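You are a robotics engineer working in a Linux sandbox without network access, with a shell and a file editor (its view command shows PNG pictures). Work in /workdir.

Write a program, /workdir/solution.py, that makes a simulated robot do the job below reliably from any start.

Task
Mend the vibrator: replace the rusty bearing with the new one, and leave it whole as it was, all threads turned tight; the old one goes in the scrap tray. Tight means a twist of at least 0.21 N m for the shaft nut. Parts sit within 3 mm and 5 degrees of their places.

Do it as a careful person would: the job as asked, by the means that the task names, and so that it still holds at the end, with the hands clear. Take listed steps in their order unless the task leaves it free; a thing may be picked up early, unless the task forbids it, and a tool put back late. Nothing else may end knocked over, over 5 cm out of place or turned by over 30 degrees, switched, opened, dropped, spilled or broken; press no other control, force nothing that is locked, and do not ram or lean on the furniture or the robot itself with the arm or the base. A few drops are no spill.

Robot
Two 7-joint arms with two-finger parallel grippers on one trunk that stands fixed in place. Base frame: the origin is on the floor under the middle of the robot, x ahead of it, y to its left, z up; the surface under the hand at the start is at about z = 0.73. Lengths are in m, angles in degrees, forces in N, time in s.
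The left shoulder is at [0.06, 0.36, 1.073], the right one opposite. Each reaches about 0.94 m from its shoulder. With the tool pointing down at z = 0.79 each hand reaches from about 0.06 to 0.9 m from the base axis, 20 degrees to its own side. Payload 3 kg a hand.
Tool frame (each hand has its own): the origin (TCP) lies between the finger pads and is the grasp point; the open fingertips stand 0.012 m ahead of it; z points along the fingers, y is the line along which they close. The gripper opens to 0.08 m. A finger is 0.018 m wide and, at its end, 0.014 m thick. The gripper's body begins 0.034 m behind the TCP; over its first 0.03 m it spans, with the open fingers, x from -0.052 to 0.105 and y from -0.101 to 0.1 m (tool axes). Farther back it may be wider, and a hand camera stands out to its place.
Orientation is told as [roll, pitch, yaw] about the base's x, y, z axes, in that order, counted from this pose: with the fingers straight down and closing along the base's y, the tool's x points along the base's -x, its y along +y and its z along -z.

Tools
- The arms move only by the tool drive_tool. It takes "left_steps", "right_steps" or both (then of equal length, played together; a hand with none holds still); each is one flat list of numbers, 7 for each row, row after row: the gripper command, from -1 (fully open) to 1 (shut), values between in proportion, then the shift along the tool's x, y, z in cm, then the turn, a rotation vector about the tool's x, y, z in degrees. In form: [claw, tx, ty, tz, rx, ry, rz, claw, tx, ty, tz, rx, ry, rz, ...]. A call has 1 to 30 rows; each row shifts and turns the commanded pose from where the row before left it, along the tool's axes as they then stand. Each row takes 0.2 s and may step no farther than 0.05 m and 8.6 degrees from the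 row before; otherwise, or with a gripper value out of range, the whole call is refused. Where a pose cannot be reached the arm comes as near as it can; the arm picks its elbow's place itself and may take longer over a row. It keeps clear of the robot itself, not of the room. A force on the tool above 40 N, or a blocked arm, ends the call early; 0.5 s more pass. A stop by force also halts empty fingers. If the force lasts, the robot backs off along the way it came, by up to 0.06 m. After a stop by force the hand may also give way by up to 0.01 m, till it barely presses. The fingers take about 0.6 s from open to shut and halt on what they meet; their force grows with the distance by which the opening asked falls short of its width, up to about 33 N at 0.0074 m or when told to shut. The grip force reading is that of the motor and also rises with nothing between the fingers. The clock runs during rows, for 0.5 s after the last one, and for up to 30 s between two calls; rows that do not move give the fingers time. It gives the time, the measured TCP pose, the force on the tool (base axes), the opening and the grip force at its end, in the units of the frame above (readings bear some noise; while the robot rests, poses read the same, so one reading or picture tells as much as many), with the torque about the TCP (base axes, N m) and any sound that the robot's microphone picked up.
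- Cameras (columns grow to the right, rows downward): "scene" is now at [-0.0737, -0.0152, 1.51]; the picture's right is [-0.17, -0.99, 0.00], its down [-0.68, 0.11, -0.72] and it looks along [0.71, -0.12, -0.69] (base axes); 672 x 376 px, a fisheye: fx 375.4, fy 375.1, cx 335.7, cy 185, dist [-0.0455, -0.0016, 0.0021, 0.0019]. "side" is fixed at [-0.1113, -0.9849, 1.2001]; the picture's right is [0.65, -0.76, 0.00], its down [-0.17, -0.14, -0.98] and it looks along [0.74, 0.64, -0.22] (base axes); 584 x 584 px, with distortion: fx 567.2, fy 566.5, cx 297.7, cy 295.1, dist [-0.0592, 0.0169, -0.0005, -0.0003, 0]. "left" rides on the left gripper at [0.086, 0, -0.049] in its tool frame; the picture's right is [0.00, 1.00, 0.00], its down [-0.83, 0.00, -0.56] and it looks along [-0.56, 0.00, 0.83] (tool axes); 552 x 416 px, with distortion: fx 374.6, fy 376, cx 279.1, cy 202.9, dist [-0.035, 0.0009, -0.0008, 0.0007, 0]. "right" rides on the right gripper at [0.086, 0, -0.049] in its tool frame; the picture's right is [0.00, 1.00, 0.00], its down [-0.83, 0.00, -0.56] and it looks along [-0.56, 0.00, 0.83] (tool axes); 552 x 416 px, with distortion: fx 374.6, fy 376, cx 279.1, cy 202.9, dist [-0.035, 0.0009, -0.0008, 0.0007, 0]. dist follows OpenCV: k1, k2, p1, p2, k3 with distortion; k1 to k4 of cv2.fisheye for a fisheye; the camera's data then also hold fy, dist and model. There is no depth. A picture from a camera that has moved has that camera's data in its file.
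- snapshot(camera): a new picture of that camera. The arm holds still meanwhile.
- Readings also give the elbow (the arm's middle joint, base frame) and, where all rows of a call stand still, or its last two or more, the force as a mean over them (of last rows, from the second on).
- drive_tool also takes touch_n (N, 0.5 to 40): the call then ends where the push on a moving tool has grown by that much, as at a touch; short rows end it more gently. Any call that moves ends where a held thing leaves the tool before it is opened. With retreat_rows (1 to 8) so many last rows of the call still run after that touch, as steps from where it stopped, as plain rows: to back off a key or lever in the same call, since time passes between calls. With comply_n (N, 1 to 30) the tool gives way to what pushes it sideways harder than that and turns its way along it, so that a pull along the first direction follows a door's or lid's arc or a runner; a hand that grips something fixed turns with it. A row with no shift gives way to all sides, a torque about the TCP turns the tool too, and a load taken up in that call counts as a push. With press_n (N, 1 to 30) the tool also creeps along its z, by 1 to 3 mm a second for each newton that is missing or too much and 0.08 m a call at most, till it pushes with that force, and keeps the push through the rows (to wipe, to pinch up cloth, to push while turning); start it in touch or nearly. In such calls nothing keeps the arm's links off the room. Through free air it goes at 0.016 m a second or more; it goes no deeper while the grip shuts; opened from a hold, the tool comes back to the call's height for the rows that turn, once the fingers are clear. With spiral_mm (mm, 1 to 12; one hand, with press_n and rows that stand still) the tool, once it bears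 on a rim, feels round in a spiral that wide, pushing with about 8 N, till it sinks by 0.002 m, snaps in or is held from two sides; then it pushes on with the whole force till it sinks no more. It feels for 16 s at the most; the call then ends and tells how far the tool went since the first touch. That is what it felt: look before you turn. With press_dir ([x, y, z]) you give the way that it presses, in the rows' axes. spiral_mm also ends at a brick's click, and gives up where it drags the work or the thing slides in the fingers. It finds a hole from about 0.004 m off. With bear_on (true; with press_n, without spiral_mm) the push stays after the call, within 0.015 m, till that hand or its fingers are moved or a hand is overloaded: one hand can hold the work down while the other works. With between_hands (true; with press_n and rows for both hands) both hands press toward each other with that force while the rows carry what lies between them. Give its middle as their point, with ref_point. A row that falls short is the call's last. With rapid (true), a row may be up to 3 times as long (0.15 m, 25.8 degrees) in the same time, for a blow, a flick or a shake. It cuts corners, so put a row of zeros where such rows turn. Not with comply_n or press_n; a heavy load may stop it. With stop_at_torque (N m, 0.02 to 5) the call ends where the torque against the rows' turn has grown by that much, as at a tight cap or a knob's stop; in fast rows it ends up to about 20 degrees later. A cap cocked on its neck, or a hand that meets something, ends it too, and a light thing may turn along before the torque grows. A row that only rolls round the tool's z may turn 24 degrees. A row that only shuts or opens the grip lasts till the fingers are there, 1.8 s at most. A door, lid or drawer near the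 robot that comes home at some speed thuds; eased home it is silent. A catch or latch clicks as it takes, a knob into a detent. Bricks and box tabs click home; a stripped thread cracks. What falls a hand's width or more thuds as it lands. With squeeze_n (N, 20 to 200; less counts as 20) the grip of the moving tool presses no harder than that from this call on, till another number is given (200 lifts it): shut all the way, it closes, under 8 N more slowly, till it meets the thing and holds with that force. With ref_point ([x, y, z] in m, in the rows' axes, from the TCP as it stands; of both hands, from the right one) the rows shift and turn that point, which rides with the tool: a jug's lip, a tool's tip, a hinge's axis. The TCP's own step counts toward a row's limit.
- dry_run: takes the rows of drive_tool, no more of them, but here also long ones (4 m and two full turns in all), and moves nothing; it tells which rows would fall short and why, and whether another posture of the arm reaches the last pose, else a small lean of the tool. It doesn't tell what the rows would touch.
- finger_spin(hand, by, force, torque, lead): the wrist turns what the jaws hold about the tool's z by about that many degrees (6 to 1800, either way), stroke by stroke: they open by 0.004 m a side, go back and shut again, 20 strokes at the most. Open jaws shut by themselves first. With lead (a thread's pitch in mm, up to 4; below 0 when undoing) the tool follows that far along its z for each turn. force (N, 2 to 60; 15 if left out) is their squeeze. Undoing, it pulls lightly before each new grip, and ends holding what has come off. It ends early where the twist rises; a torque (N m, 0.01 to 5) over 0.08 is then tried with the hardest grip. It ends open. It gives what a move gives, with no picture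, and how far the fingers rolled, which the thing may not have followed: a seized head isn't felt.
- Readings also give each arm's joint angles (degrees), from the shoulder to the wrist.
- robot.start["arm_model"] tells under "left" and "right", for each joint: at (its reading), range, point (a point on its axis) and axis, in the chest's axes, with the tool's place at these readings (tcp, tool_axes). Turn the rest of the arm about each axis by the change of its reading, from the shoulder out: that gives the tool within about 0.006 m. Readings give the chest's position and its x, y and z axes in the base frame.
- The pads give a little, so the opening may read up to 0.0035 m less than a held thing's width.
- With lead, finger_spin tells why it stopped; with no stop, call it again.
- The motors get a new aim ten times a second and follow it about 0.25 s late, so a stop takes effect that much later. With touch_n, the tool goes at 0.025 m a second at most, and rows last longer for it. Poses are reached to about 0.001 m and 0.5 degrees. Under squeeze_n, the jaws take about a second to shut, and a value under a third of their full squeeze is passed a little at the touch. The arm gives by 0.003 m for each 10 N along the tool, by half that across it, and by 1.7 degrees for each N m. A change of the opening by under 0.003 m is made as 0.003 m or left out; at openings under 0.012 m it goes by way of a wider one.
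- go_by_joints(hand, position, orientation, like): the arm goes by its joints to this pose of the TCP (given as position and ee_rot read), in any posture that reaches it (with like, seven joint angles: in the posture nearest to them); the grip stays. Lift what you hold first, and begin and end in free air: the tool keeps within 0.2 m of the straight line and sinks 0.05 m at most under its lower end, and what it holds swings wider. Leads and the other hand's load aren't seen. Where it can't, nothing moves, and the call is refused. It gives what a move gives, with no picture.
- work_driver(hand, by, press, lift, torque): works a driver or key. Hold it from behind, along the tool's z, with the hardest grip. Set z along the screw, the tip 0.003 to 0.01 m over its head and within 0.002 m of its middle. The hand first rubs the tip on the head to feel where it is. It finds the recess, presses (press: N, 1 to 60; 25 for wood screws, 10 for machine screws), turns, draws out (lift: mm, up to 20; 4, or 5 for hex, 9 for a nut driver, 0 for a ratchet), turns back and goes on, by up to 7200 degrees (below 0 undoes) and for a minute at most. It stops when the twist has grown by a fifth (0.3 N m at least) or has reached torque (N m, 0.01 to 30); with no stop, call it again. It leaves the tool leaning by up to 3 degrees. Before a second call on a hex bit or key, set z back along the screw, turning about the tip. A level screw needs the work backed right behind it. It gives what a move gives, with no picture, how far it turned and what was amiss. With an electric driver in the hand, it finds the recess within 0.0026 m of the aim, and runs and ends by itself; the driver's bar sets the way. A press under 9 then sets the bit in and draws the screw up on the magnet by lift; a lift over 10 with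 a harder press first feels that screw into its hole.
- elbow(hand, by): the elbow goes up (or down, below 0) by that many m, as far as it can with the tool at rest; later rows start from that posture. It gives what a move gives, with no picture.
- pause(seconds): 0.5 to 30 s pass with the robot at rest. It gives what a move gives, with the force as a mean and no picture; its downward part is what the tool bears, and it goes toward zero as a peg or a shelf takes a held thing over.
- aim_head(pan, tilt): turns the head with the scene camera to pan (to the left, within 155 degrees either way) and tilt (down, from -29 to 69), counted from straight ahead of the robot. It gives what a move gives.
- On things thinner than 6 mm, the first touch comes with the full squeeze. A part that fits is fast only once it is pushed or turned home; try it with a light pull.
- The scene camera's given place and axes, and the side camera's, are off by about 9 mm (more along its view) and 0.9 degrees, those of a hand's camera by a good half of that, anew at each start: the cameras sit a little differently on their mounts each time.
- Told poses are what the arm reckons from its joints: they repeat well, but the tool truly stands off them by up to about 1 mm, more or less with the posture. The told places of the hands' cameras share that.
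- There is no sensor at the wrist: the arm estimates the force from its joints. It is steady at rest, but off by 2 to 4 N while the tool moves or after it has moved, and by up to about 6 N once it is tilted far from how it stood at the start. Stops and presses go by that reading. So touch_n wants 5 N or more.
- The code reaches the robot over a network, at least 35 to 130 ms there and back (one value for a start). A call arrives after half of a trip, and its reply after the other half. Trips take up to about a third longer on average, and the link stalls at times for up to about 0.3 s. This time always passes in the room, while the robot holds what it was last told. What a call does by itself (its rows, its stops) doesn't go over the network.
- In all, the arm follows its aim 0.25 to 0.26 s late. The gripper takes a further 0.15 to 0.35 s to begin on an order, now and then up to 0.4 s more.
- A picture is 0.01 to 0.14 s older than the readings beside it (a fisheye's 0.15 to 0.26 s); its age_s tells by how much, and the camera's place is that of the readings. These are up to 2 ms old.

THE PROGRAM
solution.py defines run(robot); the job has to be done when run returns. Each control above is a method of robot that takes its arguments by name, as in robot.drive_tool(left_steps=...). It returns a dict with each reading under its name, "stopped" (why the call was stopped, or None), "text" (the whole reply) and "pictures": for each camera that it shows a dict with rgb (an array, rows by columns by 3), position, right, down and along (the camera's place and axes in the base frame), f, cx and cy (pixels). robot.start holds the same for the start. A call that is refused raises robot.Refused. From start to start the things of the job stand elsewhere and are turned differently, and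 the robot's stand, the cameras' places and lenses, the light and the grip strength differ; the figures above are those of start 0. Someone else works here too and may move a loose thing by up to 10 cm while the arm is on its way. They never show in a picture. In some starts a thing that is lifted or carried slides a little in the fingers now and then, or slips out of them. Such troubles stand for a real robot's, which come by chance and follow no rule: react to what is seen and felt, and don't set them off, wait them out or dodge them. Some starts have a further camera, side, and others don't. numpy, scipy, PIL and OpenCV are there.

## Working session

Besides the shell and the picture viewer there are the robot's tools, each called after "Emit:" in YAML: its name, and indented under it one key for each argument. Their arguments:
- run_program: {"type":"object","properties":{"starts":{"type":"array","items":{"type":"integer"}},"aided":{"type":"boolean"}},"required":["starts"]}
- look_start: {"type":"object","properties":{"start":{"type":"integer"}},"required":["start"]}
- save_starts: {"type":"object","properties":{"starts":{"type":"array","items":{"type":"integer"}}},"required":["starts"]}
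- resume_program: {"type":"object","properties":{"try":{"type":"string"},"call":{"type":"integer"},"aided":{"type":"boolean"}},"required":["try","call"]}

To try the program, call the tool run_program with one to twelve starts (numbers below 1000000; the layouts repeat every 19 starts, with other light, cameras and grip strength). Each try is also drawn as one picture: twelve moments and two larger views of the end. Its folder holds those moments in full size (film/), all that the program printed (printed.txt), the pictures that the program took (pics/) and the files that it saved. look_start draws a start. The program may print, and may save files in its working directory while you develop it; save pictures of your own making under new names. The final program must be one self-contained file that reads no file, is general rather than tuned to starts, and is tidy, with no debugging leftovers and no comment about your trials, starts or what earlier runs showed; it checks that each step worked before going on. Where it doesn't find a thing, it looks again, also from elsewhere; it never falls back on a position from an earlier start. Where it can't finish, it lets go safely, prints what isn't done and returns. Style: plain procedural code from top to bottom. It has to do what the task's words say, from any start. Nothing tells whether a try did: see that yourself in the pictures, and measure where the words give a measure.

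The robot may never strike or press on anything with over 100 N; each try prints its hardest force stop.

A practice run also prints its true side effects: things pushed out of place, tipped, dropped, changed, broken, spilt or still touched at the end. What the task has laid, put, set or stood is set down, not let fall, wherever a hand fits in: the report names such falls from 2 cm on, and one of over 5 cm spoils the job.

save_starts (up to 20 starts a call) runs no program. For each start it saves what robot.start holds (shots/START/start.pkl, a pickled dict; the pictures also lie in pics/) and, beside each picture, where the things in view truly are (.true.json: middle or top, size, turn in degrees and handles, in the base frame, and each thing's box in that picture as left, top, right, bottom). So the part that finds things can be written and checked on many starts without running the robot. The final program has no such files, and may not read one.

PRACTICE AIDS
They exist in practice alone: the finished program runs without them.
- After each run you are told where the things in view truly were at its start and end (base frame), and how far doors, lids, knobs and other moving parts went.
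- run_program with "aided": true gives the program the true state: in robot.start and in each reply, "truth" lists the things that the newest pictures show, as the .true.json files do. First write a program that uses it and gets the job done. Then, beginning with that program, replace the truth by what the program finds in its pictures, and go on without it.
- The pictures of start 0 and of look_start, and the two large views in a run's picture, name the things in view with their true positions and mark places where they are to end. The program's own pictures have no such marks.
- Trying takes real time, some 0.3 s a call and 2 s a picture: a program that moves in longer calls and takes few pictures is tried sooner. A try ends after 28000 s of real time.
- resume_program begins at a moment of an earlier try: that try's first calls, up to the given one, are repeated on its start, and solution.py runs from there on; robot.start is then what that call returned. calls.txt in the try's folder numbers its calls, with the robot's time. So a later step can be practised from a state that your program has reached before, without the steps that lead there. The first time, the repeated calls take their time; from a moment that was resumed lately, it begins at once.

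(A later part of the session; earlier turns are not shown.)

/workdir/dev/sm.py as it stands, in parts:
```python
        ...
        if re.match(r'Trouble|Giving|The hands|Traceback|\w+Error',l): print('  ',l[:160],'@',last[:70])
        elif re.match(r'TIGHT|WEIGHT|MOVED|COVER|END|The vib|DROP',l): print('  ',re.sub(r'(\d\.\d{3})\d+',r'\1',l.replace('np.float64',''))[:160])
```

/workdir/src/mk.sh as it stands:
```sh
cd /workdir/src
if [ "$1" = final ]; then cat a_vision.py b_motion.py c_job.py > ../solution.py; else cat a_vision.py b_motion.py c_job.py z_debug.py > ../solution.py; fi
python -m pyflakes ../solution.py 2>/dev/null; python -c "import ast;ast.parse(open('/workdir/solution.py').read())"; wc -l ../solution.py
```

```bash
cd /workdir; for n in 325 326 327 328; do echo "--- $n"; cut -c1-130 runs/058_start$n/trace.txt | grep -A400 "DROP" | grep  "DROP\|DONE\|== pick_up\|== drag\|== tip\|Trouble\|Giving\|  T \|== locate" | sed 's/np.float64//' | awk '/DROP/{show=1} show{printf "%s | ", $0} /DONE|Giving/{if(show)print ""; show=0}' | tr -s ' ' | cut -c1-1100; echo; done
```

```text
--- 325
DROP nut r=0.021 [ 0.775 -0.081 0.899] | Trouble with the nut: induced. | == locate ['nut'] | T half-moon weight [0.768, -0.1, 0.855] -90.0 1 | T half-moon weight [0.768, -0.1, 0.867] -90.0 1 | T shaft nut [0.771, -0.071, 0.881] 144.0 1 | == pick_up ['nut', 'right', (84.33854004100726), 0] | T shaft nut [0.541, -0.259, 0.756] 144.0 1 | T shaft nut [0.541, -0.259, 0.738] 144.0 0 | DONE take_off nut | 
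DROP upper weight r=0.026 [ 0.773 -0.125 0.899] | Trouble with the upper weight: induced. | == locate ['upper weight'] | T half-moon weight [0.769, -0.1, 0.855] -90.0 1 | T half-moon weight [0.738, -0.45, 0.736] -62.0 180 | == pick_up ['upper weight', 'right', (129.13331620501685), -20] | T half-moon weight [0.428, -0.32, 0.755] 91.0 180 | T half-moon weight [0.428, -0.32, 0.736] 91.0 180 | DONE take_off upper weight | 
DROP spacer r=0.007 [ 0.786 -0.102 0.899] | Trouble with the spacer: induced. | == locate ['spacer'] | T spacer collar [0.956, -0.053, 0.743] -137.0 90 | == drag_clear ['spacer'] | Giving up: no hand can get at the spacer. Not done: take off (spacer), take off (old bearing), scrap (old bearing), put on (new be | 

--- 326
DROP nut r=0.029 [ 0.667 -0.077 0.899] | Trouble with the nut: induced. | == locate ['nut'] | == pick_up ['nut', 'right', (327.2256329538746), -25] | T half-moon weight [0.668, -0.05, 0.855] -90.0 1 | T half-moon weight [0.668, -0.05, 0.867] -90.0 1 | T shaft nut [0.335, -0.115, 0.766] 31.0 100 | T weight cover [0.499, -0.421, 0.786] -90.0 0 | == locate ['nut'] | T shaft nut [0.337, -0.117, 0.744] 56.0 90 | == pick_up ['nut', 'right', (146.02291834522765), 47] | T shaft nut [0.439, -0.22, 0.762] 122.0 19 | T shaft nut [0.444, -0.224, 0.738] 124.0 0 | DONE take_off nut | 
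DROP spacer r=0.006 [ 0.678 -0.056 0.899] | Trouble with the spacer: induced. | == locate ['spacer'] | T spacer collar [0.68, -0.051, 0.843] -32.0 0 | T spacer collar [0.4, 0.021, 0.753] -32.0 0 | T spacer collar [0.4, 0.019, 0.754] -32.0 12 | T spacer collar [0.399, 0.02, 0.736] -32.0 0 | DONE take_off spacer | 
DROP new bearing r=0.005 [ 0.684 -0.053 0.9 ] | Trouble with the new bearing: induced. | == locate ['new bearing'] | T new bearing [0.68, -0.05, 0.841] -81.0 0 | T new bearing [0.499, 0.08, 0.759] -89.0 0 | T new bearing [0.499, 0.079, 0.74] -89.0 0 | DONE take_off new bearing | 
DROP spacer r=0.009 [ 0.689 -0.048 0.901] | Trouble with the spacer: induced. | == locate ['spacer'] | T spacer collar [0.986, 0.027, 0.736] 120.0 0 | Giving up: the spacer is not to be found. Not done: put on (spacer), put on (lower weight), put on (upper weight), true up (upper | 

--- 327
DROP upper weight r=0.021 [0.701 0.003 0.898] | Trouble with the upper weight: induced. | == locate ['upper weight'] | T half-moon weight [0.8, 0.01, 0.736] -24.0 0 | T weight cover [0.454, -0.418, 0.786] -91.0 0 | == drag_clear ['upper weight'] | Giving up: no hand can get at the upper weight. Not done: take off (upper weight), take off (lower weight), take off (spacer), tak | 

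--- 328
DROP lower weight r=0.007 [ 0.683 -0.206 0.899] | Trouble with the lower weight: induced. | == locate ['lower weight'] | T spacer collar [0.681, -0.2, 0.843] -90.0 0 | T half-moon weight [0.752, -0.468, 0.736] 162.0 0 | T rusty bearing [0.681, -0.2, 0.827] -90.0 0 | == pick_up ['lower weight', 'right', (364.3905530856446), -20] | T half-moon weight [0.469, -0.12, 0.754] -90.0 0 | T half-moon weight [0.469, -0.121, 0.736] -90.0 0 | DONE take_off lower weight | 
```

```bash
cd /workdir; sh src/mk.sh final; awk 'length>120' solution.py | wc -l; python -m pyflakes solution.py; grep -n "truth\|open(\|pickle\|print(" solution.py; cp solution.py dev/final_v8.py; diff <(cat dev/final_v7.py) solution.py | grep -c '^[<>]'
```

```text
1661 ../solution.py
0
727:            print(f'Trouble on the way aside: {mishap}.')
1588:    print('The weights may be a little out of line.')
1622:            print(f'Trouble with the {name}: {mishap}.')
1639:            print(f'Trouble in taking the hands clear: {mishap}.')
1657:        print('The vibrator is mended.')
1660:        print(f'Giving up: {reason}. Not done: {undone}.')
130
python3.13: No module named pyflakes
```

Emit:
run_program:
  starts: [4000,4001,4002,4003,4004,4005,4006,4007,4008,4009,4010,4011]

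```text
start 4000: the program ran to its end; ended at 1284 s after 669 calls; force stops 0; side effects: none; picture: runs/059_start4000/film.png
truly, at the start (base frame, m): new bearing middle [0.689, 0.102, 0.74], turned 103.0 degrees; weight cover middle [0.68, -0.05, 0.867], turned -90.0 degrees; scrap tray top [0.835, 0.18, 0.734], turned -73.0 degrees; leaflet middle [0.881, -0.205, 0.863], turned -93.0 degrees
truly, at the end (base frame, m): new bearing middle [0.68, -0.049, 0.827], turned 90.0 degrees; weight cover middle [0.68, -0.05, 0.867], turned -91.0 degrees; rusty bearing middle [0.825, 0.195, 0.744], turned -43.0 degrees; scrap tray top [0.835, 0.18, 0.734], turned -73.0 degrees
Trouble with the cover: stopped in row 4 (right hand): the held thing left the tool.
The vibrator is mended.

start 4001: the program ran to its end; ended at 706 s after 370 calls; force stops 0; side effects: none; picture: runs/059_start4001/film.png
truly, at the start (base frame, m): new bearing middle [0.611, 0.043, 0.74], turned 107.0 degrees; weight cover middle [0.68, -0.15, 0.867], turned -90.0 degrees; scrap tray top [0.822, 0.12, 0.734], turned -110.0 degrees
truly, at the end (base frame, m): new bearing middle [0.68, -0.149, 0.827], turned 90.0 degrees; weight cover middle [0.68, -0.15, 0.867], turned -89.0 degrees; rusty bearing middle [0.816, 0.113, 0.744], turned -94.0 degrees; scrap tray top [0.822, 0.12, 0.734], turned -110.0 degrees
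The vibrator is mended.

start 4002: the program ran to its end; ended at 726 s after 356 calls; force stops 0; side effects: none; picture: runs/059_start4002/film.png
truly, at the start (base frame, m): new bearing middle [0.619, 0.141, 0.74], turned -24.0 degrees; weight cover middle [0.73, 0.0, 0.867], turned -90.0 degrees; scrap tray top [0.903, 0.249, 0.734], turned -109.0 degrees
truly, at the end (base frame, m): new bearing middle [0.73, 0.0, 0.827], turned 90.0 degrees; weight cover middle [0.73, 0.0, 0.867], turned -89.0 degrees; rusty bearing middle [0.886, 0.246, 0.744], turned -98.0 degrees; scrap tray top [0.903, 0.249, 0.734], turned -109.0 degrees
The vibrator is mended.

start 4003: the program ran to its end; ended at 679 s after 373 calls; force stops 0; side effects: none; picture: runs/059_start4003/film.png
truly, at the start (base frame, m): new bearing middle [0.526, -0.157, 0.74], turned 171.0 degrees; weight cover middle [0.68, -0.1, 0.867], turned -90.0 degrees; scrap tray top [0.756, 0.135, 0.734], turned 8.0 degrees
truly, at the end (base frame, m): new bearing middle [0.681, -0.1, 0.827], turned 90.0 degrees; weight cover middle [0.68, -0.1, 0.867], turned -89.0 degrees; rusty bearing middle [0.762, 0.139, 0.744], turned -73.0 degrees; scrap tray top [0.756, 0.135, 0.734], turned 8.0 degrees
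The vibrator is mended.

start 4004: the program ran to its end; ended at 686 s after 370 calls; force stops 0; side effects: none; picture: runs/059_start4004/film.png
truly, at the start (base frame, m): new bearing middle [0.626, 0.087, 0.74], turned -18.0 degrees; weight cover middle [0.73, -0.15, 0.867], turned -90.0 degrees; scrap tray top [0.78, 0.068, 0.734], turned -89.0 degrees; scrap tray middle [0.78, 0.068, 0.745], turned -89.0 degrees
truly, at the end (base frame, m): new bearing middle [0.73, -0.149, 0.827], turned -90.0 degrees; spacer collar middle [0.73, -0.15, 0.843], turned -90.0 degrees; weight cover middle [0.73, -0.15, 0.867], turned -89.0 degrees; rusty bearing middle [0.785, 0.096, 0.744], turned -42.0 degrees; scrap tray top [0.78, 0.068, 0.734], turned -89.0 degrees
The vibrator is mended.

start 4005: the program ran to its end; ended at 740 s after 367 calls; force stops 0; side effects: none; picture: runs/059_start4005/film.png
truly, at the start (base frame, m): new bearing middle [0.602, -0.069, 0.74], turned 98.0 degrees; weight cover middle [0.68, -0.2, 0.867], turned -90.0 degrees; scrap tray top [0.772, 0.102, 0.734], turned -66.0 degrees
truly, at the end (base frame, m): new bearing middle [0.681, -0.2, 0.827], turned 90.0 degrees; weight cover middle [0.68, -0.2, 0.867], turned -89.0 degrees; rusty bearing middle [0.761, 0.115, 0.744], turned -95.0 degrees; scrap tray top [0.772, 0.102, 0.734], turned -66.0 degrees
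Trouble with the new bearing: stopped in row 9 (right hand): the held thing left the tool.
The vibrator is mended.

start 4006: the program ran to its end; ended at 705 s after 358 calls; force stops 0; side effects: none; picture: runs/059_start4006/film.png
truly, at the start (base frame, m): new bearing middle [0.463, 0.017, 0.74], turned -23.0 degrees; weight cover middle [0.68, -0.1, 0.867], turned -90.0 degrees; scrap tray top [0.801, 0.123, 0.734], turned 85.0 degrees
truly, at the end (base frame, m): new bearing middle [0.68, -0.1, 0.827], turned -91.0 degrees; weight cover middle [0.68, -0.1, 0.867], turned -90.0 degrees; rusty bearing middle [0.797, 0.118, 0.744], turned -51.0 degrees; scrap tray top [0.801, 0.123, 0.734], turned 85.0 degrees
The vibrator is mended.

start 4007: the program ran to its end; ended at 652 s after 336 calls; force stops 0; side effects: none; picture: runs/059_start4007/film.png
truly, at the start (base frame, m): new bearing middle [0.549, 0.228, 0.74], turned 84.0 degrees; weight cover middle [0.68, 0.1, 0.867], turned -90.0 degrees; scrap tray top [0.941, 0.226, 0.734], turned -87.0 degrees
truly, at the end (base frame, m): new bearing middle [0.681, 0.1, 0.827], turned 90.0 degrees; weight cover middle [0.68, 0.1, 0.867], turned -89.0 degrees; rusty bearing middle [0.916, 0.23, 0.744], turned -76.0 degrees; scrap tray top [0.941, 0.226, 0.734], turned -87.0 degrees
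The vibrator is mended.

start 4008: the program ran to its end; ended at 676 s after 343 calls; force stops 0; side effects: none; picture: runs/059_start4008/film.png
truly, at the start (base frame, m): new bearing middle [0.55, 0.001, 0.74], turned 73.0 degrees; weight cover middle [0.68, -0.05, 0.867], turned -90.0 degrees; scrap tray top [0.753, 0.132, 0.734], turned -23.0 degrees; scrap tray middle [0.753, 0.132, 0.745], turned -23.0 degrees
truly, at the end (base frame, m): new bearing middle [0.68, -0.049, 0.827], turned 89.0 degrees; weight cover middle [0.68, -0.05, 0.867], turned -89.0 degrees; rusty bearing middle [0.756, 0.124, 0.744], turned -78.0 degrees; scrap tray top [0.753, 0.132, 0.734], turned -23.0 degrees
The vibrator is mended.

start 4009: the program ran to its end; ended at 686 s after 365 calls; force stops 0; side effects: none; picture: runs/059_start4009/film.png
truly, at the start (base frame, m): new bearing middle [0.436, -0.072, 0.74], turned -19.0 degrees; weight cover middle [0.73, -0.15, 0.867], turned -90.0 degrees; scrap tray top [0.778, 0.143, 0.734], turned -102.0 degrees
truly, at the end (base frame, m): new bearing middle [0.731, -0.15, 0.827], turned -90.0 degrees; weight cover middle [0.73, -0.15, 0.867], turned -89.0 degrees; rusty bearing middle [0.781, 0.137, 0.744], turned -62.0 degrees; scrap tray top [0.778, 0.143, 0.734], turned -102.0 degrees
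The vibrator is mended.

start 4010: the program ran to its end; ended at 791 s after 394 calls; force stops 0; side effects: none; picture: runs/059_start4010/film.png
truly, at the start (base frame, m): new bearing middle [0.78, 0.12, 0.74], turned 162.0 degrees; weight cover middle [0.73, 0.0, 0.867], turned -90.0 degrees; scrap tray top [0.753, 0.285, 0.734], turned -86.0 degrees
truly, at the end (base frame, m): new bearing middle [0.73, 0.001, 0.827], turned -90.0 degrees; half-moon weight middle [0.718, 0.001, 0.855], turned -92.0 degrees; half-moon weight middle [0.718, 0.001, 0.867], turned -92.0 degrees; weight cover middle [0.73, 0.0, 0.867], turned -89.0 degrees; rusty bearing middle [0.75, 0.277, 0.744], turned -36.0 degrees; scrap tray top [0.753, 0.285, 0.734], turned -86.0 degrees
Trouble with the upper weight: stopped in row 26 (right hand): the held thing left the tool.
Trouble with the upper weight: stopped in row 7 (right hand): the held thing left the tool.
The vibrator is mended.

start 4011: the program ran to its end; ended at 721 s after 377 calls; force stops 0; side effects: none; picture: runs/059_start4011/film.png
truly, at the start (base frame, m): new bearing middle [0.627, 0.072, 0.74], turned 32.0 degrees; weight cover middle [0.78, -0.1, 0.867], turned -90.0 degrees; scrap tray top [0.827, 0.173, 0.734], turned -60.0 degrees
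truly, at the end (base frame, m): new bearing middle [0.781, -0.099, 0.827], turned 90.0 degrees; weight cover middle [0.78, -0.1, 0.867], turned -87.0 degrees; rusty bearing middle [0.821, 0.176, 0.744], turned -109.0 degrees; scrap tray top [0.827, 0.173, 0.734], turned -60.0 degrees
Trouble with the lower weight: stopped in row 9 (right hand): the held thing left the tool.
The vibrator is mended.
```

```bash
cd /workdir; cat dev/ends.py; python dev/ends.py 059; cat runs/059_start4000/printed.txt; ls runs/059_start4000 runs/059_start4000/film; ls runs/059_start4000/pics | wc -l
```

```text
import sys,glob
from PIL import Image, ImageDraw
ds=[d for p in sys.argv[1:] for d in sorted(glob.glob(f'/workdir/runs/{p}*'))]
W,H=426,250
im=Image.new('RGB',(W*3,H*((len(ds)+2)//3)))
for i,d in enumerate(ds):
    f=Image.open(d+'/film.png').convert('RGB').crop((80,630,560,912)).resize((W,H),Image.LANCZOS)
    ImageDraw.Draw(f).text((4,4),d.split('/')[-1],fill=(255,255,0)); im.paste(f,(i%3*W,i//3*H))
im.save('/workdir/dev/ends.png')
Trouble with the cover: stopped in row 4 (right hand): the held thing left the tool.
The vibrator is mended.
runs/059_start4000:
calls.txt
film
film.png
pics
printed.txt
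solution.py

runs/059_start4000/film:
00_0s.png
01_41s.png
02_115s.png
03_185s.png
04_276s.png
05_403s.png
06_525s.png
07_652s.png
08_792s.png
09_882s.png
10_1072s.png
11_1284s.png
216
```

View /workdir/dev/ends.png

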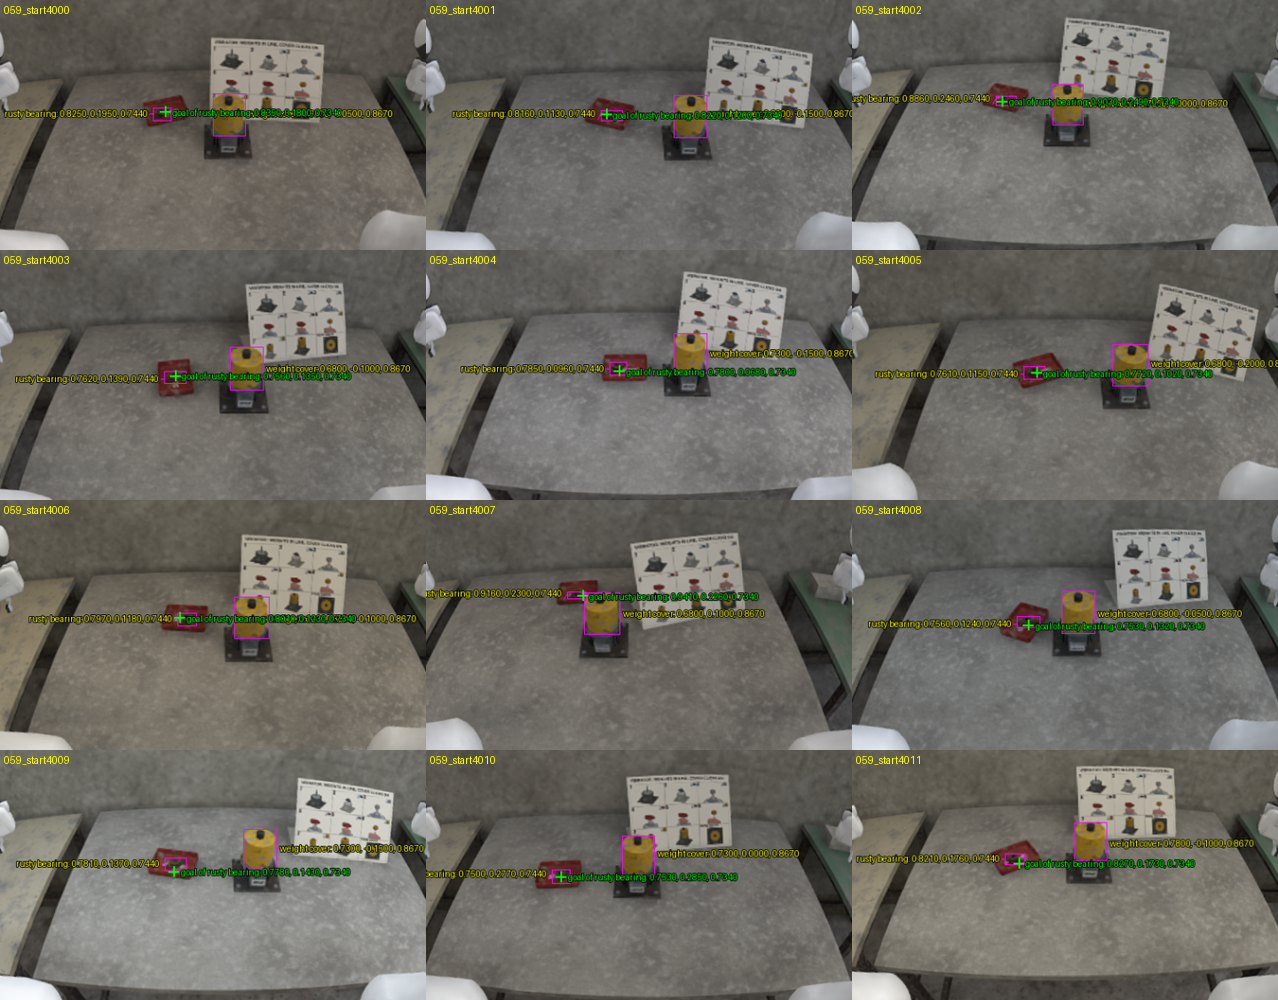

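View /workdir/runs/059_start4000/film.png

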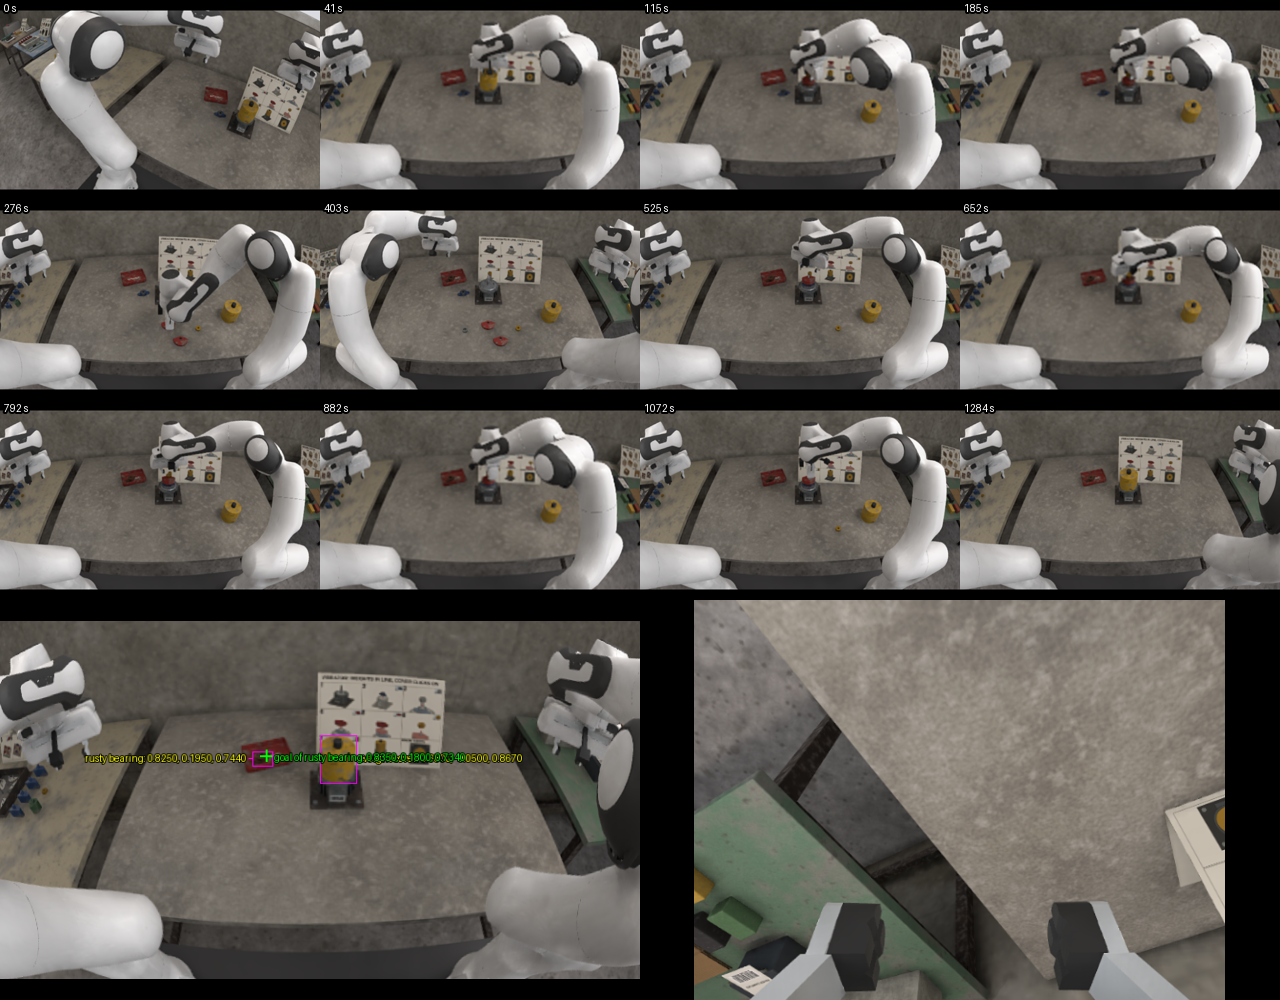

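Emit:
run_program:
  starts: [4012,4013,4014,4015,4016,4017,4018,4019,4020,4021,4022,4023]

```text
start 4012: the program ran to its end; ended at 687 s after 354 calls; force stops 0; side effects: none; picture: runs/060_start4012/film.png
truly, at the start (base frame, m): new bearing middle [0.567, 0.204, 0.74], turned -171.0 degrees; weight cover middle [0.68, -0.05, 0.867], turned -90.0 degrees; scrap tray top [0.725, 0.236, 0.734], turned -51.0 degrees
truly, at the end (base frame, m): new bearing middle [0.681, -0.05, 0.827], turned -90.0 degrees; weight cover middle [0.68, -0.05, 0.867], turned -90.0 degrees; rusty bearing middle [0.726, 0.229, 0.744], turned -110.0 degrees; scrap tray top [0.725, 0.236, 0.734], turned -51.0 degrees
The vibrator is mended.

start 4013: the program ran to its end; ended at 724 s after 385 calls; force stops 0; side effects: none; picture: runs/060_start4013/film.png
truly, at the start (base frame, m): new bearing middle [0.586, 0.316, 0.74], turned 173.0 degrees; weight cover middle [0.68, 0.0, 0.867], turned -90.0 degrees; scrap tray top [0.922, 0.176, 0.734], turned -68.0 degrees
truly, at the end (base frame, m): new bearing middle [0.679, 0.0, 0.827], turned 90.0 degrees; spacer collar middle [0.68, 0.001, 0.843], turned -91.0 degrees; half-moon weight middle [0.669, 0.001, 0.855], turned -94.0 degrees; weight cover middle [0.68, 0.0, 0.867], turned -89.0 degrees; rusty bearing middle [0.904, 0.185, 0.744], turned -109.0 degrees; scrap tray top [0.922, 0.176, 0.734], turned -68.0 degrees
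The vibrator is mended.

start 4014: the program ran to its end; ended at 707 s after 377 calls; force stops 0; side effects: none; picture: runs/060_start4014/film.png
truly, at the start (base frame, m): new bearing middle [0.58, -0.027, 0.74], turned 153.0 degrees; weight cover middle [0.68, -0.2, 0.867], turned -90.0 degrees; scrap tray top [0.765, 0.1, 0.734], turned -102.0 degrees
truly, at the end (base frame, m): new bearing middle [0.68, -0.2, 0.827], turned 90.0 degrees; weight cover middle [0.68, -0.2, 0.867], turned -89.0 degrees; rusty bearing middle [0.771, 0.105, 0.744], turned -61.0 degrees; scrap tray top [0.765, 0.1, 0.734], turned -102.0 degrees
Trouble with the lower weight: stopped in row 8 (right hand): the held thing left the tool.
The vibrator is mended.

start 4015: the program ran to its end; ended at 838 s after 433 calls; force stops 0; side effects: none; picture: runs/060_start4015/film.png
truly, at the start (base frame, m): new bearing middle [0.553, 0.088, 0.74], turned -109.0 degrees; weight cover middle [0.68, -0.1, 0.867], turned -90.0 degrees; scrap tray top [0.917, 0.103, 0.734], turned -51.0 degrees
truly, at the end (base frame, m): new bearing middle [0.681, -0.099, 0.827], turned -90.0 degrees; weight cover middle [0.68, -0.1, 0.867], turned -89.0 degrees; rusty bearing middle [0.888, 0.13, 0.744], turned -108.0 degrees; scrap tray top [0.917, 0.103, 0.734], turned -51.0 degrees
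The vibrator is mended.

start 4016: the program ran to its end; ended at 733 s after 380 calls; force stops 0; side effects: none; picture: runs/060_start4016/film.png
truly, at the start (base frame, m): new bearing middle [0.594, -0.046, 0.74], turned 163.0 degrees; weight cover middle [0.78, -0.1, 0.867], turned -90.0 degrees; scrap tray top [0.726, 0.136, 0.734], turned -43.0 degrees
truly, at the end (base frame, m): new bearing middle [0.781, -0.099, 0.827], turned 90.0 degrees; weight cover middle [0.78, -0.1, 0.867], turned -89.0 degrees; rusty bearing middle [0.729, 0.131, 0.744], turned -99.0 degrees; scrap tray top [0.726, 0.136, 0.734], turned -43.0 degrees
Trouble with the spacer: stopped in row 21 (right hand): the held thing left the tool.
The vibrator is mended.

start 4017: the program ran to its end; ended at 892 s after 430 calls; force stops 2, the hardest at 40 N; side effects: none; picture: runs/060_start4017/film.png
truly, at the start (base frame, m): new bearing middle [0.528, 0.04, 0.74], turned 17.0 degrees; weight cover middle [0.68, -0.1, 0.867], turned -90.0 degrees; scrap tray top [0.842, 0.034, 0.734], turned -70.0 degrees
truly, at the end (base frame, m): new bearing middle [0.68, -0.1, 0.827], turned 90.0 degrees; weight cover middle [0.68, -0.1, 0.867], turned -89.0 degrees; rusty bearing middle [0.836, 0.039, 0.744], turned -110.0 degrees; scrap tray top [0.842, 0.034, 0.734], turned -70.0 degrees
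Trouble with the cover: stopped in row 18 (right hand): the held thing left the tool.
Trouble with the nut: stopped in row 18 (right hand): the force on the tool passed its limit at 40 N (the readings are from after the stop).
Trouble with the nut: stopped in row 17 (right hand): the force on the tool passed its limit at 40 N (the readings are from after the stop).
Trouble with the new bearing: stopped in row 5 (right hand): the held thing left the tool.
Trouble with the new bearing: stopped in row 10 (right hand): the held thing left the tool.
The vibrator is mended.

start 4018: the program ran to its end; ended at 655 s after 339 calls; force stops 0; side effects: none; picture: runs/060_start4018/film.png
truly, at the start (base frame, m): new bearing middle [0.472, 0.048, 0.74], turned 107.0 degrees; weight cover middle [0.68, -0.05, 0.867], turned -90.0 degrees; scrap tray top [0.75, 0.217, 0.734], turned -65.0 degrees
truly, at the end (base frame, m): new bearing middle [0.68, -0.05, 0.827], turned 90.0 degrees; weight cover middle [0.68, -0.05, 0.867], turned -89.0 degrees; rusty bearing middle [0.757, 0.215, 0.744], turned -112.0 degrees; scrap tray top [0.75, 0.217, 0.734], turned -65.0 degrees
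The vibrator is mended.

start 4019: the program ran to its end; ended at 755 s after 392 calls; force stops 0; side effects: none; picture: runs/060_start4019/film.png
truly, at the start (base frame, m): new bearing middle [0.689, 0.102, 0.74], turned 103.0 degrees; weight cover middle [0.68, -0.05, 0.867], turned -90.0 degrees; scrap tray top [0.835, 0.18, 0.734], turned -73.0 degrees
truly, at the end (base frame, m): new bearing middle [0.68, -0.051, 0.827], turned 90.0 degrees; weight cover middle [0.68, -0.05, 0.867], turned -89.0 degrees; rusty bearing middle [0.825, 0.193, 0.744], turned -23.0 degrees; scrap tray top [0.835, 0.18, 0.734], turned -73.0 degrees
Trouble with the new bearing: stopped in row 5 (right hand): the held thing left the tool.
Trouble with the nut: stopped in row 8 (right hand): the held thing left the tool.
The vibrator is mended.

start 4020: the program ran to its end; ended at 671 s after 339 calls; force stops 0; side effects: none; picture: runs/060_start4020/film.png
truly, at the start (base frame, m): new bearing middle [0.611, 0.043, 0.74], turned 107.0 degrees; weight cover middle [0.68, -0.15, 0.867], turned -90.0 degrees; scrap tray top [0.822, 0.12, 0.734], turned -110.0 degrees
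truly, at the end (base frame, m): new bearing middle [0.68, -0.149, 0.827], turned 89.0 degrees; weight cover middle [0.68, -0.15, 0.867], turned -90.0 degrees; rusty bearing middle [0.816, 0.115, 0.744], turned -94.0 degrees; scrap tray top [0.822, 0.12, 0.734], turned -110.0 degrees
The vibrator is mended.

start 4021: the program ran to its end; ended at 718 s after 359 calls; force stops 0; side effects: none; picture: runs/060_start4021/film.png
truly, at the start (base frame, m): new bearing middle [0.619, 0.14, 0.74], turned -24.0 degrees; weight cover middle [0.73, 0.0, 0.867], turned -90.0 degrees; scrap tray top [0.903, 0.248, 0.734], turned -109.0 degrees
truly, at the end (base frame, m): new bearing middle [0.731, 0.0, 0.827], turned -90.0 degrees; weight cover middle [0.73, 0.0, 0.867], turned -89.0 degrees; rusty bearing middle [0.888, 0.247, 0.744], turned -124.0 degrees; scrap tray top [0.903, 0.248, 0.734], turned -109.0 degrees
The vibrator is mended.

start 4022: the program ran to its end; ended at 754 s after 391 calls; force stops 0; side effects: none; picture: runs/060_start4022/film.png
truly, at the start (base frame, m): new bearing middle [0.526, -0.157, 0.74], turned 171.0 degrees; weight cover middle [0.68, -0.1, 0.867], turned -90.0 degrees; scrap tray top [0.756, 0.135, 0.734], turned 8.0 degrees; scrap tray middle [0.756, 0.135, 0.745], turned 8.0 degrees
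truly, at the end (base frame, m): new bearing middle [0.68, -0.1, 0.827], turned 91.0 degrees; spacer collar middle [0.681, -0.1, 0.843], turned -79.0 degrees; weight cover middle [0.68, -0.1, 0.867], turned -90.0 degrees; rusty bearing middle [0.75, 0.139, 0.744], turned -37.0 degrees; scrap tray top [0.756, 0.135, 0.734], turned 8.0 degrees
Trouble with the lower weight: stopped in row 7 (right hand): the held thing left the tool.
Trouble with the upper weight: stopped in row 5 (right hand): the held thing left the tool.
The vibrator is mended.

start 4023: the program ran to its end; ended at 704 s after 365 calls; force stops 0; side effects: none; picture: runs/060_start4023/film.png
truly, at the start (base frame, m): new bearing middle [0.626, 0.087, 0.74], turned -18.0 degrees; weight cover middle [0.73, -0.15, 0.867], turned -90.0 degrees; scrap tray top [0.78, 0.067, 0.734], turned -89.0 degrees
truly, at the end (base frame, m): new bearing middle [0.73, -0.15, 0.827], turned -90.0 degrees; spacer collar middle [0.73, -0.149, 0.843], turned -81.0 degrees; weight cover middle [0.73, -0.15, 0.867], turned -89.0 degrees; rusty bearing middle [0.774, 0.062, 0.744], turned -27.0 degrees; scrap tray top [0.78, 0.067, 0.734], turned -89.0 degrees
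The vibrator is mended.
```

```bash
cd /workdir; sed -n 110,426p src/a_vision.py
```

```text
        heights = np.arange(z0, z1, part['radius'] / 20)[1:]
        for corner in outline[facing != np.roll(facing, 1)]:
            points.append(np.c_[np.tile(corner, (len(heights), 1)), heights])
            tangents.append(np.tile(UP, (len(heights), 1)))
    return p + np.vstack(points) @ R.T, np.vstack(tangents) @ R.T


HALF_MOON = hull(circle(0.038)[circle(0.038)[:, 0] > -1e-6], circle(0.015))
WEIGHT = model([(HALF_MOON, 0, 0.012), (box(0.0122, 0.0122), 0.012, 0)], 360, (-20, 12), [(90, 0), (90, 157)])
BEARING = [(hull(circle(0.021), circle(0.009, 0.031), circle(0.009, -0.031)), 0, 0.008),
           (circle(0.0039, 0.031), 0.008, 0), (circle(0.0039, -0.031), 0.008, 0),
           (circle(0.020), 0.008, 0.020), (circle(0.0165), 0.020, 0.020),
           (circle(0.0118), 0.020, 0.020), (circle(0.0085), 0.020, 0)]
STEEL = (190, 260, 0.06, 0.22)
PARTS = {
    'cover': model([(circle(0.0498), 0, 0.0907), (circle(0.0126), 0.0907, 0.1126)], 0, (32, 68),
                   [(9, 0), (20, 0), (90, 0), (150, 0), (180, 0)]),
    'nut': model([(circle(0.009), 0, 0.0054), (circle(0.015, corners=12), 0.0054, 0.0164),
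                  (circle(0.00425), 0.0164, 0)], 30, (28, 68), [(180, 0), (90, 15), (42, 15)]),
    'upper weight': WEIGHT,
    'lower weight': WEIGHT,
    'spacer': model([(circle(0.014), 0, 0.012), (circle(0.0085), 0.012, 0)], 0, STEEL, [(90, 0), (27, 0)]),
    'old bearing': model(BEARING, 180, (8, 36), [(180, 0), (158, 0), (92, 67), (92, -67)]),
    'new bearing': model(BEARING, 180, (195, 245), [(180, 0), (158, 0), (92, 67), (92, -67)]),
    'tray': model([(hull(*[circle(0.01) + corner for corner in box(0.1395, 0.0995)]), 0.003, 0.0285)], 180,
                  (-20, 12), []),
    'shaft': model([(circle(0.008), 0, 0.056), (circle(0.004), 0.056, 0.074)], 0, STEEL, []),
}


# ---------------------------------------------------------------- cameras

def slab(*sections):
    return np.array([[x, y, z] for half, y0, y1, z in sections for x in (-half, half) for y in (y0, y1)])


FINGER = [slab((0.009, 0.0015, 0.0150, 0.0105), (0.009, 0.0015, 0.016, -0.010)),
          slab((0.0105, 0.008, 0.016, -0.005), (0.0115, 0.012, 0.038, -0.034))]


def told_pose(reading, hand):
    roll, pitch, yaw = reading[hand + '_ee_rot']
    axes = level(yaw) @ turn([0, pitch, 0]) @ turn([roll, 0, 0]) @ tool_axes(0, 0)
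    return np.array(reading[hand + '_position'], float), axes


def compose(a, b):
    return a[0] + a[1] @ b[0], a[1] @ b[1]


def place(pose, points):
    return pose[0] + points @ pose[1].T


def inverse(pose):
    return -pose[1].T @ pose[0], pose[1].T


def make_view(picture, camera, reading):
    """A picture with its camera's place; that of a hand's camera follows from the tool and the mount."""
    view = dict(picture, camera=camera, image=picture['rgb'].astype(np.float32))
    view['free'] = np.ones(view['image'].shape[:2], np.float32)
    u, _, v = np.linalg.svd(np.array([view['right'], view['down'], view['along']]).T)
    view['eye'], view['axes'] = np.array(view['position'], float), u @ v
    if camera != 'scene':
        position, axes = view['tool'] = told_pose(reading, camera)
        mount = S['mount'].setdefault(camera, compose(inverse(view['tool']), (view['eye'], view['axes'])))
        view['eye'], view['axes'] = compose(view['tool'], mount)
        for side in (-1, 1):
            for piece in FINGER:
                corners = (piece + [0, reading[camera + '_opening'] / 2, 0]) * [1, side, 1]
                outline = hull(project(view, position + corners @ axes.T))
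                cv2.fillConvexPoly(view['free'], np.round(outline).astype(np.int32), 0)
    return view


def project(view, points):
    x, y, z = np.moveaxis((points - view['eye']) @ view['axes'], -1, 0)
    a, b = x / np.maximum(z, 1e-4), y / np.maximum(z, 1e-4)
    r2 = a * a + b * b + 1e-12
    if view['model'] == 'fisheye':
        angle = np.arctan(np.sqrt(r2))
        gain = angle * np.polyval([*view['dist'][::-1], 1], angle ** 2) / np.sqrt(r2)
        a, b = a * gain, b * gain
    else:
        k1, k2, p1, p2, k3 = view['dist']
        r2 = np.minimum(r2, 2)
        gain = np.polyval([k3, k2, k1, 1], r2)
        a, b = (a * gain + 2 * p1 * a * b + p2 * (r2 + 2 * a * a),
                b * gain + 2 * p2 * a * b + p1 * (r2 + 2 * b * b))
    return np.stack([view['f'] * a + view['cx'], view['fy'] * b + view['cy']], -1)


def sample(image, pixels):
    return cv2.remap(image, np.clip(pixels, -9, 9999).astype(np.float32), None, cv2.INTER_LINEAR)


def from_above(view, corner, cell, shape, z):
    """The picture laid onto the plane at height z (rows along x), and where it shows that plane."""
    x, y = np.meshgrid(corner[0] + np.arange(shape[0]) * cell, corner[1] + np.arange(shape[1]) * cell,
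                       indexing='ij')
    pixels = project(view, np.stack([x, y, np.full(x.shape, z)], -1))
    return sample(view['image'], pixels), sample(view['free'], pixels) > 0.999


def has_hue(image, camera, first, last, palest=0.24, deepest=1):
    """Where an image shows a colour in this range of hues and saturations, with the grey table taken as white."""
    hue, saturation, value = cv2.split(cv2.cvtColor(image / S['white'][camera], cv2.COLOR_RGB2HSV))
    return ((hue - first) % 360 < last - first) & (palest < saturation) & (saturation <= deepest) & (value > 0.12)


def hidden(points, eye, name, pose):
    """Which points the part at this pose hides from the eye."""
    part = PARTS[name]
    start, goal = (points - pose[0]) @ pose[1], (eye - pose[0]) @ pose[1]
    way = (goal - start) / np.linalg.norm(goal - start, axis=1, keepdims=True)
    steps = np.geomspace(0.05 * part['radius'], 2 * (part['radius'] + part['height']), 50)
    ray = start[:, None] + way[:, None] * steps[:, None]
    cells = ray[..., :2] * 100 / part['radius'] + 102
    top, floor = sample(part['heights'], cells), sample(part['floors'], cells)
    body = sample((part['heights'] > 0).astype(np.float32), cells) > 0.99
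    return (body & (ray[..., 2] < top - 0.0003) & (ray[..., 2] > floor + 0.0001)).any(1)


def table_matches(views, centre):
    """Pairs of rays, each in its camera's axes, that two views cast onto the same spot of the table."""
    cell, size, half, slack = 0.0008, 420, 22, 36
    corner = centre[:2] - cell * size / 2
    maps = []
    for view in views:
        image, seen = from_above(view, corner, cell, (size, size), TABLE)
        grey = np.log(image.mean(2) + 5)
        grain = (cv2.GaussianBlur(grey, (0, 0), 1.2) - cv2.GaussianBlur(grey, (0, 0), 6))
        seen = cv2.erode(seen.astype(np.uint8), np.ones((15, 15)))
        maps.append((np.clip(grain, -0.12, 0.12) * seen, cv2.erode(seen, np.ones((2 * half, 2 * half)))))
    pairs = []
    grid = range(half + slack, size - half - slack, 30)
    for i, j in zip(*np.triu_indices(len(views), 1)):
        for r, c in ((r, c) for r in grid for c in grid if maps[i][1][r, c] and maps[j][1][r, c]):
            wide = half + slack
            alike = cv2.matchTemplate(maps[j][0][r - wide:r + wide + 1, c - wide:c + wide + 1],
                                      maps[i][0][r - half:r + half + 1, c - half:c + half + 1],
                                      cv2.TM_CCOEFF_NORMED)
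            a, b = np.unravel_index(alike.argmax(), alike.shape)
            if alike[a, b] < 0.65 or min(a, b) == 0 or max(a, b) == 2 * slack:
                continue
            shift = [k - slack + (v[2] - v[0]) / (4 * v[1] - 2 * v[0] - 2 * v[2] + 1e-9)
                     for k, v in ((a, alike[a - 1:a + 2, b]), (b, alike[a, b - 1:b + 2]))]
            spots = [np.r_[corner + (np.array([r, c]) + s) * cell, TABLE] for s in (0, shift)]
            pairs.append([np.r_[k, (spot - views[k]['eye']) @ views[k]['axes']] for k, spot in zip((i, j), spots)])
    return np.array(pairs).reshape(-1, 2, 4)


def fit_mount(hand, views, centre):
    """Set the camera's mount so that the table's grain agrees in all views; returns the misfit.

    The unknowns are the mount, the table's height and, in the last round, how far each tool stood off its told pose.
    """
    told = S['mount'][hand]
    places, axes = (np.array([view['tool'][k] for view in views]) for k in (0, 1))
    spread = np.r_[5, 5, 8, 0.5, 0.5, 0.5, 0.1, np.tile(np.repeat([0.15, 0.05], 3), len(views))]
    x = np.zeros(len(spread))

    def mount(x):
        return compose(told, (x[:3] / 1000, turn(x[3:6])))

    def misfit(x, pairs, play):
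        index, off = pairs[..., 0].astype(int), play * x[7:].reshape(-1, 6)
        (offset, turned), tools = mount(x), turn(off[:, 3:]) @ axes
        eye = (places + off[:, :3] / 1000 + tools @ offset)[index]
        ray = np.einsum('npab,npb->npa', (tools @ turned)[index], pairs[..., 1:])
        spot = eye + ray * (TABLE + x[6] / 1000 - eye[..., 2:]) / ray[..., 2:]
        return np.r_[(spot[:, 0] - spot[:, 1])[:, :2].ravel() * 1000, 0.3 * x / spread]

    for play in (0, 0, 1):
        pairs = table_matches(views, centre)
        if len(pairs) < 60:
            return np.inf
        solved = least_squares(misfit, x, loss='cauchy', f_scale=0.6, args=(pairs, play))
        x = solved.x
        for view in views:
            view['eye'], view['axes'] = compose(view['tool'], mount(x))
    S['mount'][hand] = mount(x)
    return float(np.median(np.abs(solved.fun[:-len(x)]))) / 1000


# ---------------------------------------------------------------- finding parts in a picture

def guesses(view, name, centre, reach, rest=np.eye(3)):
    """The likeliest poses of a part within reach of centre, by its colour and edges; rest tells how it lies."""
    part, eye = PARTS[name], view['eye']
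    heights = part['body'] @ rest[2]
    plane, origin = centre[2] + np.ptp(heights) * 0.7, centre - UP * heights.min() * (tilt_of(rest) > 0)
    cell = max(part['radius'] / 40, min(eye[2] - plane, 0.9) / 300, 0.0008)
    half = reach + 1.5 * max(part['radius'], part['height']) + 0.02
    corner, size = centre[:2] - half, int(2 * half / cell)
    image, seen = from_above(view, corner, cell, (size, size), plane)
    image = cv2.GaussianBlur(image, (0, 0), 0.7)
    slope = np.gradient(image, axis=0) + 1j * np.gradient(image, axis=1)
    edge = (slope ** 2).sum(2) / ((np.abs(slope) ** 2).sum(2) + 80)
    edge *= cv2.erode(seen.astype(np.uint8), np.ones((7, 7)))
    edge = cv2.GaussianBlur(edge.real, (0, 0), 1) + 1j * cv2.GaussianBlur(edge.imag, (0, 0), 1)
    paint = has_hue(image, view['camera'], *part['hue']) & seen

    def look_up(grid, places, points):
        gain = (eye[2] - plane) / (eye[2] - origin[2] - points[:, 2])
        index = [np.clip((((places[:, k, None] + points[:, k] - eye[k]) * gain + eye[k] - corner[k]) / cell
                          + 0.5).astype(int), 0, size - 1) for k in (0, 1)]
        return grid[index[0], index[1]]

    steps = np.arange(-reach, reach + cell, 1.5 * cell)
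    places = np.stack(np.meshgrid(steps, steps), -1).reshape(-1, 2)
    places = centre[:2] + places[np.linalg.norm(places, axis=1) <= reach + cell]
    around = np.vstack([part['core'][::4] @ (level(yaw) @ rest).T for yaw in range(0, 360, 90)])
    places = places[look_up(paint, places, around).mean(1) > 0.15]
    best, best_yaw = np.full(len(places), -1.0), np.zeros(len(places))
    for yaw in np.arange(0, (part['period'] or 1) if abs(rest[2, 2]) > 0.99 else 360, 6):
        R = level(yaw) @ rest
        points, tangents = (values[::3] for values in edges_of(name, (origin, R), eye))
        shown = ~hidden(points, eye, name, (origin, R))
        course = ((tangents + (eye - points) * tangents[:, 2:] / (points - eye)[:, 2:]) @ [1, 1j, 0])[shown]
        score = -(look_up(edge, places, points[shown] - origin) @ np.exp(-2j * np.angle(course))).real / shown.sum()
        score += 0.3 * look_up(paint, places, part['core'] @ R.T).mean(1)
        best_yaw[score > best] = yaw
        best = np.maximum(best, score)
    found = []
    while len(found) < 4 and len(best) and best.max() > 0:
        i = best.argmax()
        found.append(((np.r_[places[i], origin[2]], level(best_yaw[i]) @ rest), best[i]))
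        best[np.linalg.norm(places - places[i], axis=1) < 0.3 * part['radius']] = 0
    return found


def edges_near(view, name, pose, pivot, others):
    """The picture's edges on either side of each edge point that the part shows at this pose.

    Returns their strengths and offsets (px), how each point moves across its edge as the part
    shifts and turns about pivot, and the offset that still counts as a match.
    """
    points, tangents = edges_of(name, pose, view['eye'])
    shown = ~np.any([hidden(points, view['eye'], *thing) for thing in [(name, pose), *others]], axis=0)
    pixels = project(view, points)
    tangent = project(view, points + 1e-4 * tangents) - pixels
    tangent /= np.linalg.norm(tangent, axis=1, keepdims=True) + 1e-12
    normal = tangent[:, ::-1] * [1, -1]
    shown &= sample(view['free'], pixels[:, None] + normal[:, None] * [[-3], [0], [3]]).min(1) > 0.999
    if shown.sum() < 25:
        return None
    points, pixels, tangent, normal = points[shown], pixels[shown], tangent[shown], normal[shown]
    offsets = np.arange(-16, 16.1, 0.5)
    line = pixels[:, None] + normal[:, None] * offsets[:, None]

    def strength(way, other_way):
        step = sum(sample(view['image'], line + (k * other_way + way)[:, None])
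                   - sample(view['image'], line + (k * other_way - way)[:, None]) for k in (-1, 0, 1))
        return np.linalg.norm(step, axis=2) / 3

    edge = np.maximum(strength(normal, tangent) - strength(tangent, normal), 0)
    edge *= sample(cv2.erode(view['free'], np.ones((5, 5))), line) > 0.999
    peak, where = np.zeros_like(edge), np.tile(offsets, (len(edge), 1))
    inner, before, after = edge[:, 1:-1], edge[:, :-2], edge[:, 2:]
    peak[:, 1:-1] = ((inner > before) & (inner >= after)) * inner ** 2 / (inner ** 2 + 15 ** 2)
    where[:, 1:-1] += 0.25 * np.clip((after - before) / np.maximum(2 * inner - before - after, 1e-6), -1, 1)
    motions = [*np.eye(3), *(np.cross(axis, points - pivot) for axis in np.eye(3))]
    slopes = np.stack([((project(view, points + 1e-5 * m) - pixels) * normal).sum(1) / 1e-5 for m in motions], 1)
    tolerance = np.maximum(1.2, 0.0004 * view['f'] / np.linalg.norm(points - view['eye'], axis=1))
    return peak, where, slopes, tolerance[:, None]


def fit(views, name, pose, leeway, others=(), blur=3.0):
    """Pull a part's edges onto those of the pictures; others are the things that may hide it.

    leeway tells how far the pose may be off: shifts (mm) and turns along the base's axes.
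    Returns the pose and how well the edges agree, from 0 to 1; of several views, in the second best.
    """
    part, (p, R) = PARTS[name], pose
    unit = np.array(leeway, float) * np.repeat([0.001, np.pi / 180], 3)
    moved, middle = np.zeros(6), UP * part['height'] * 0.7
    for width in (blur, blur / 2, 1.0, 0.8):
        pivot = p + R @ middle
        found = [edges for view in views if (edges := edges_near(view, name, (p, R), pivot, others))]
        if len(found) < min(len(views), 2):
            return (p, R), 0.0
        peak, where, slopes, _ = (np.vstack(values) for values in zip(*found))
        slopes, step = slopes * unit, np.zeros(6)
        for _ in range(8):
            pull = peak * np.exp(-0.5 * ((where - (slopes @ step)[:, None]) / width) ** 2)
            trust = pull.sum(1) / (pull.sum(1) + 0.2)
            target = (pull * where).sum(1) / (pull.sum(1) + 1e-9)
            weighted = slopes.T * trust / (4 * width ** 2)
            step = np.linalg.solve(weighted @ slopes + np.eye(6), weighted @ target - moved)
        moved += step
        R = turn(np.degrees(step[3:] * unit[3:])) @ R
        p = pivot + step[:3] * unit[:3] - R @ middle
    agreement = [(peak * np.exp(-0.5 * ((where - (slopes @ (step * unit))[:, None]) / tolerance) ** 2)).max(1).sum()
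                 / max(len(peak), 0.3 * len(part['points'])) for peak, where, slopes, tolerance in found]
    return (p, R), float(sorted(agreement)[-2:][0])


def steel_fit(views, name, pose, others):
    """How well a part of bare steel, whose edges are faint, shows at this pose in the second best view.

    Its edges must agree in every direction, so that no straight line passes for a rim seen edge-on. Its tint
    counts for it, and a coloured surround, as round the steel ring of a bearing, against it.
    """
    part, scores = PARTS[name], [0, 0]
    middle = place(pose, UP * part['height'] / 2)
    for view in views:
        if edges := edges_near(view, name, pose, middle, others):
            peak, where, slopes, tolerance = edges
            agreement = (peak * np.exp(-0.5 * (where / tolerance) ** 2)).max(1)
            facing = (slopes[:, :3] @ view['axes'][:, :2] @ circle(1, corners=16).T) ** 4
            inside, around = (sample(view['image'], project(view, points)[None]) for points in (
                place(pose, part['core']), middle + circle(1.4 * part['radius']) @ view['axes'][:, :2].T))
            scores.append(min(agreement @ facing / facing.sum(0)) + 0.3 * has_hue(inside, view['camera'], *STEEL).mean()
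                          - 0.55 * has_hue(around, view['camera'], 0, 360).mean())
    return sorted(scores)[-2]
```

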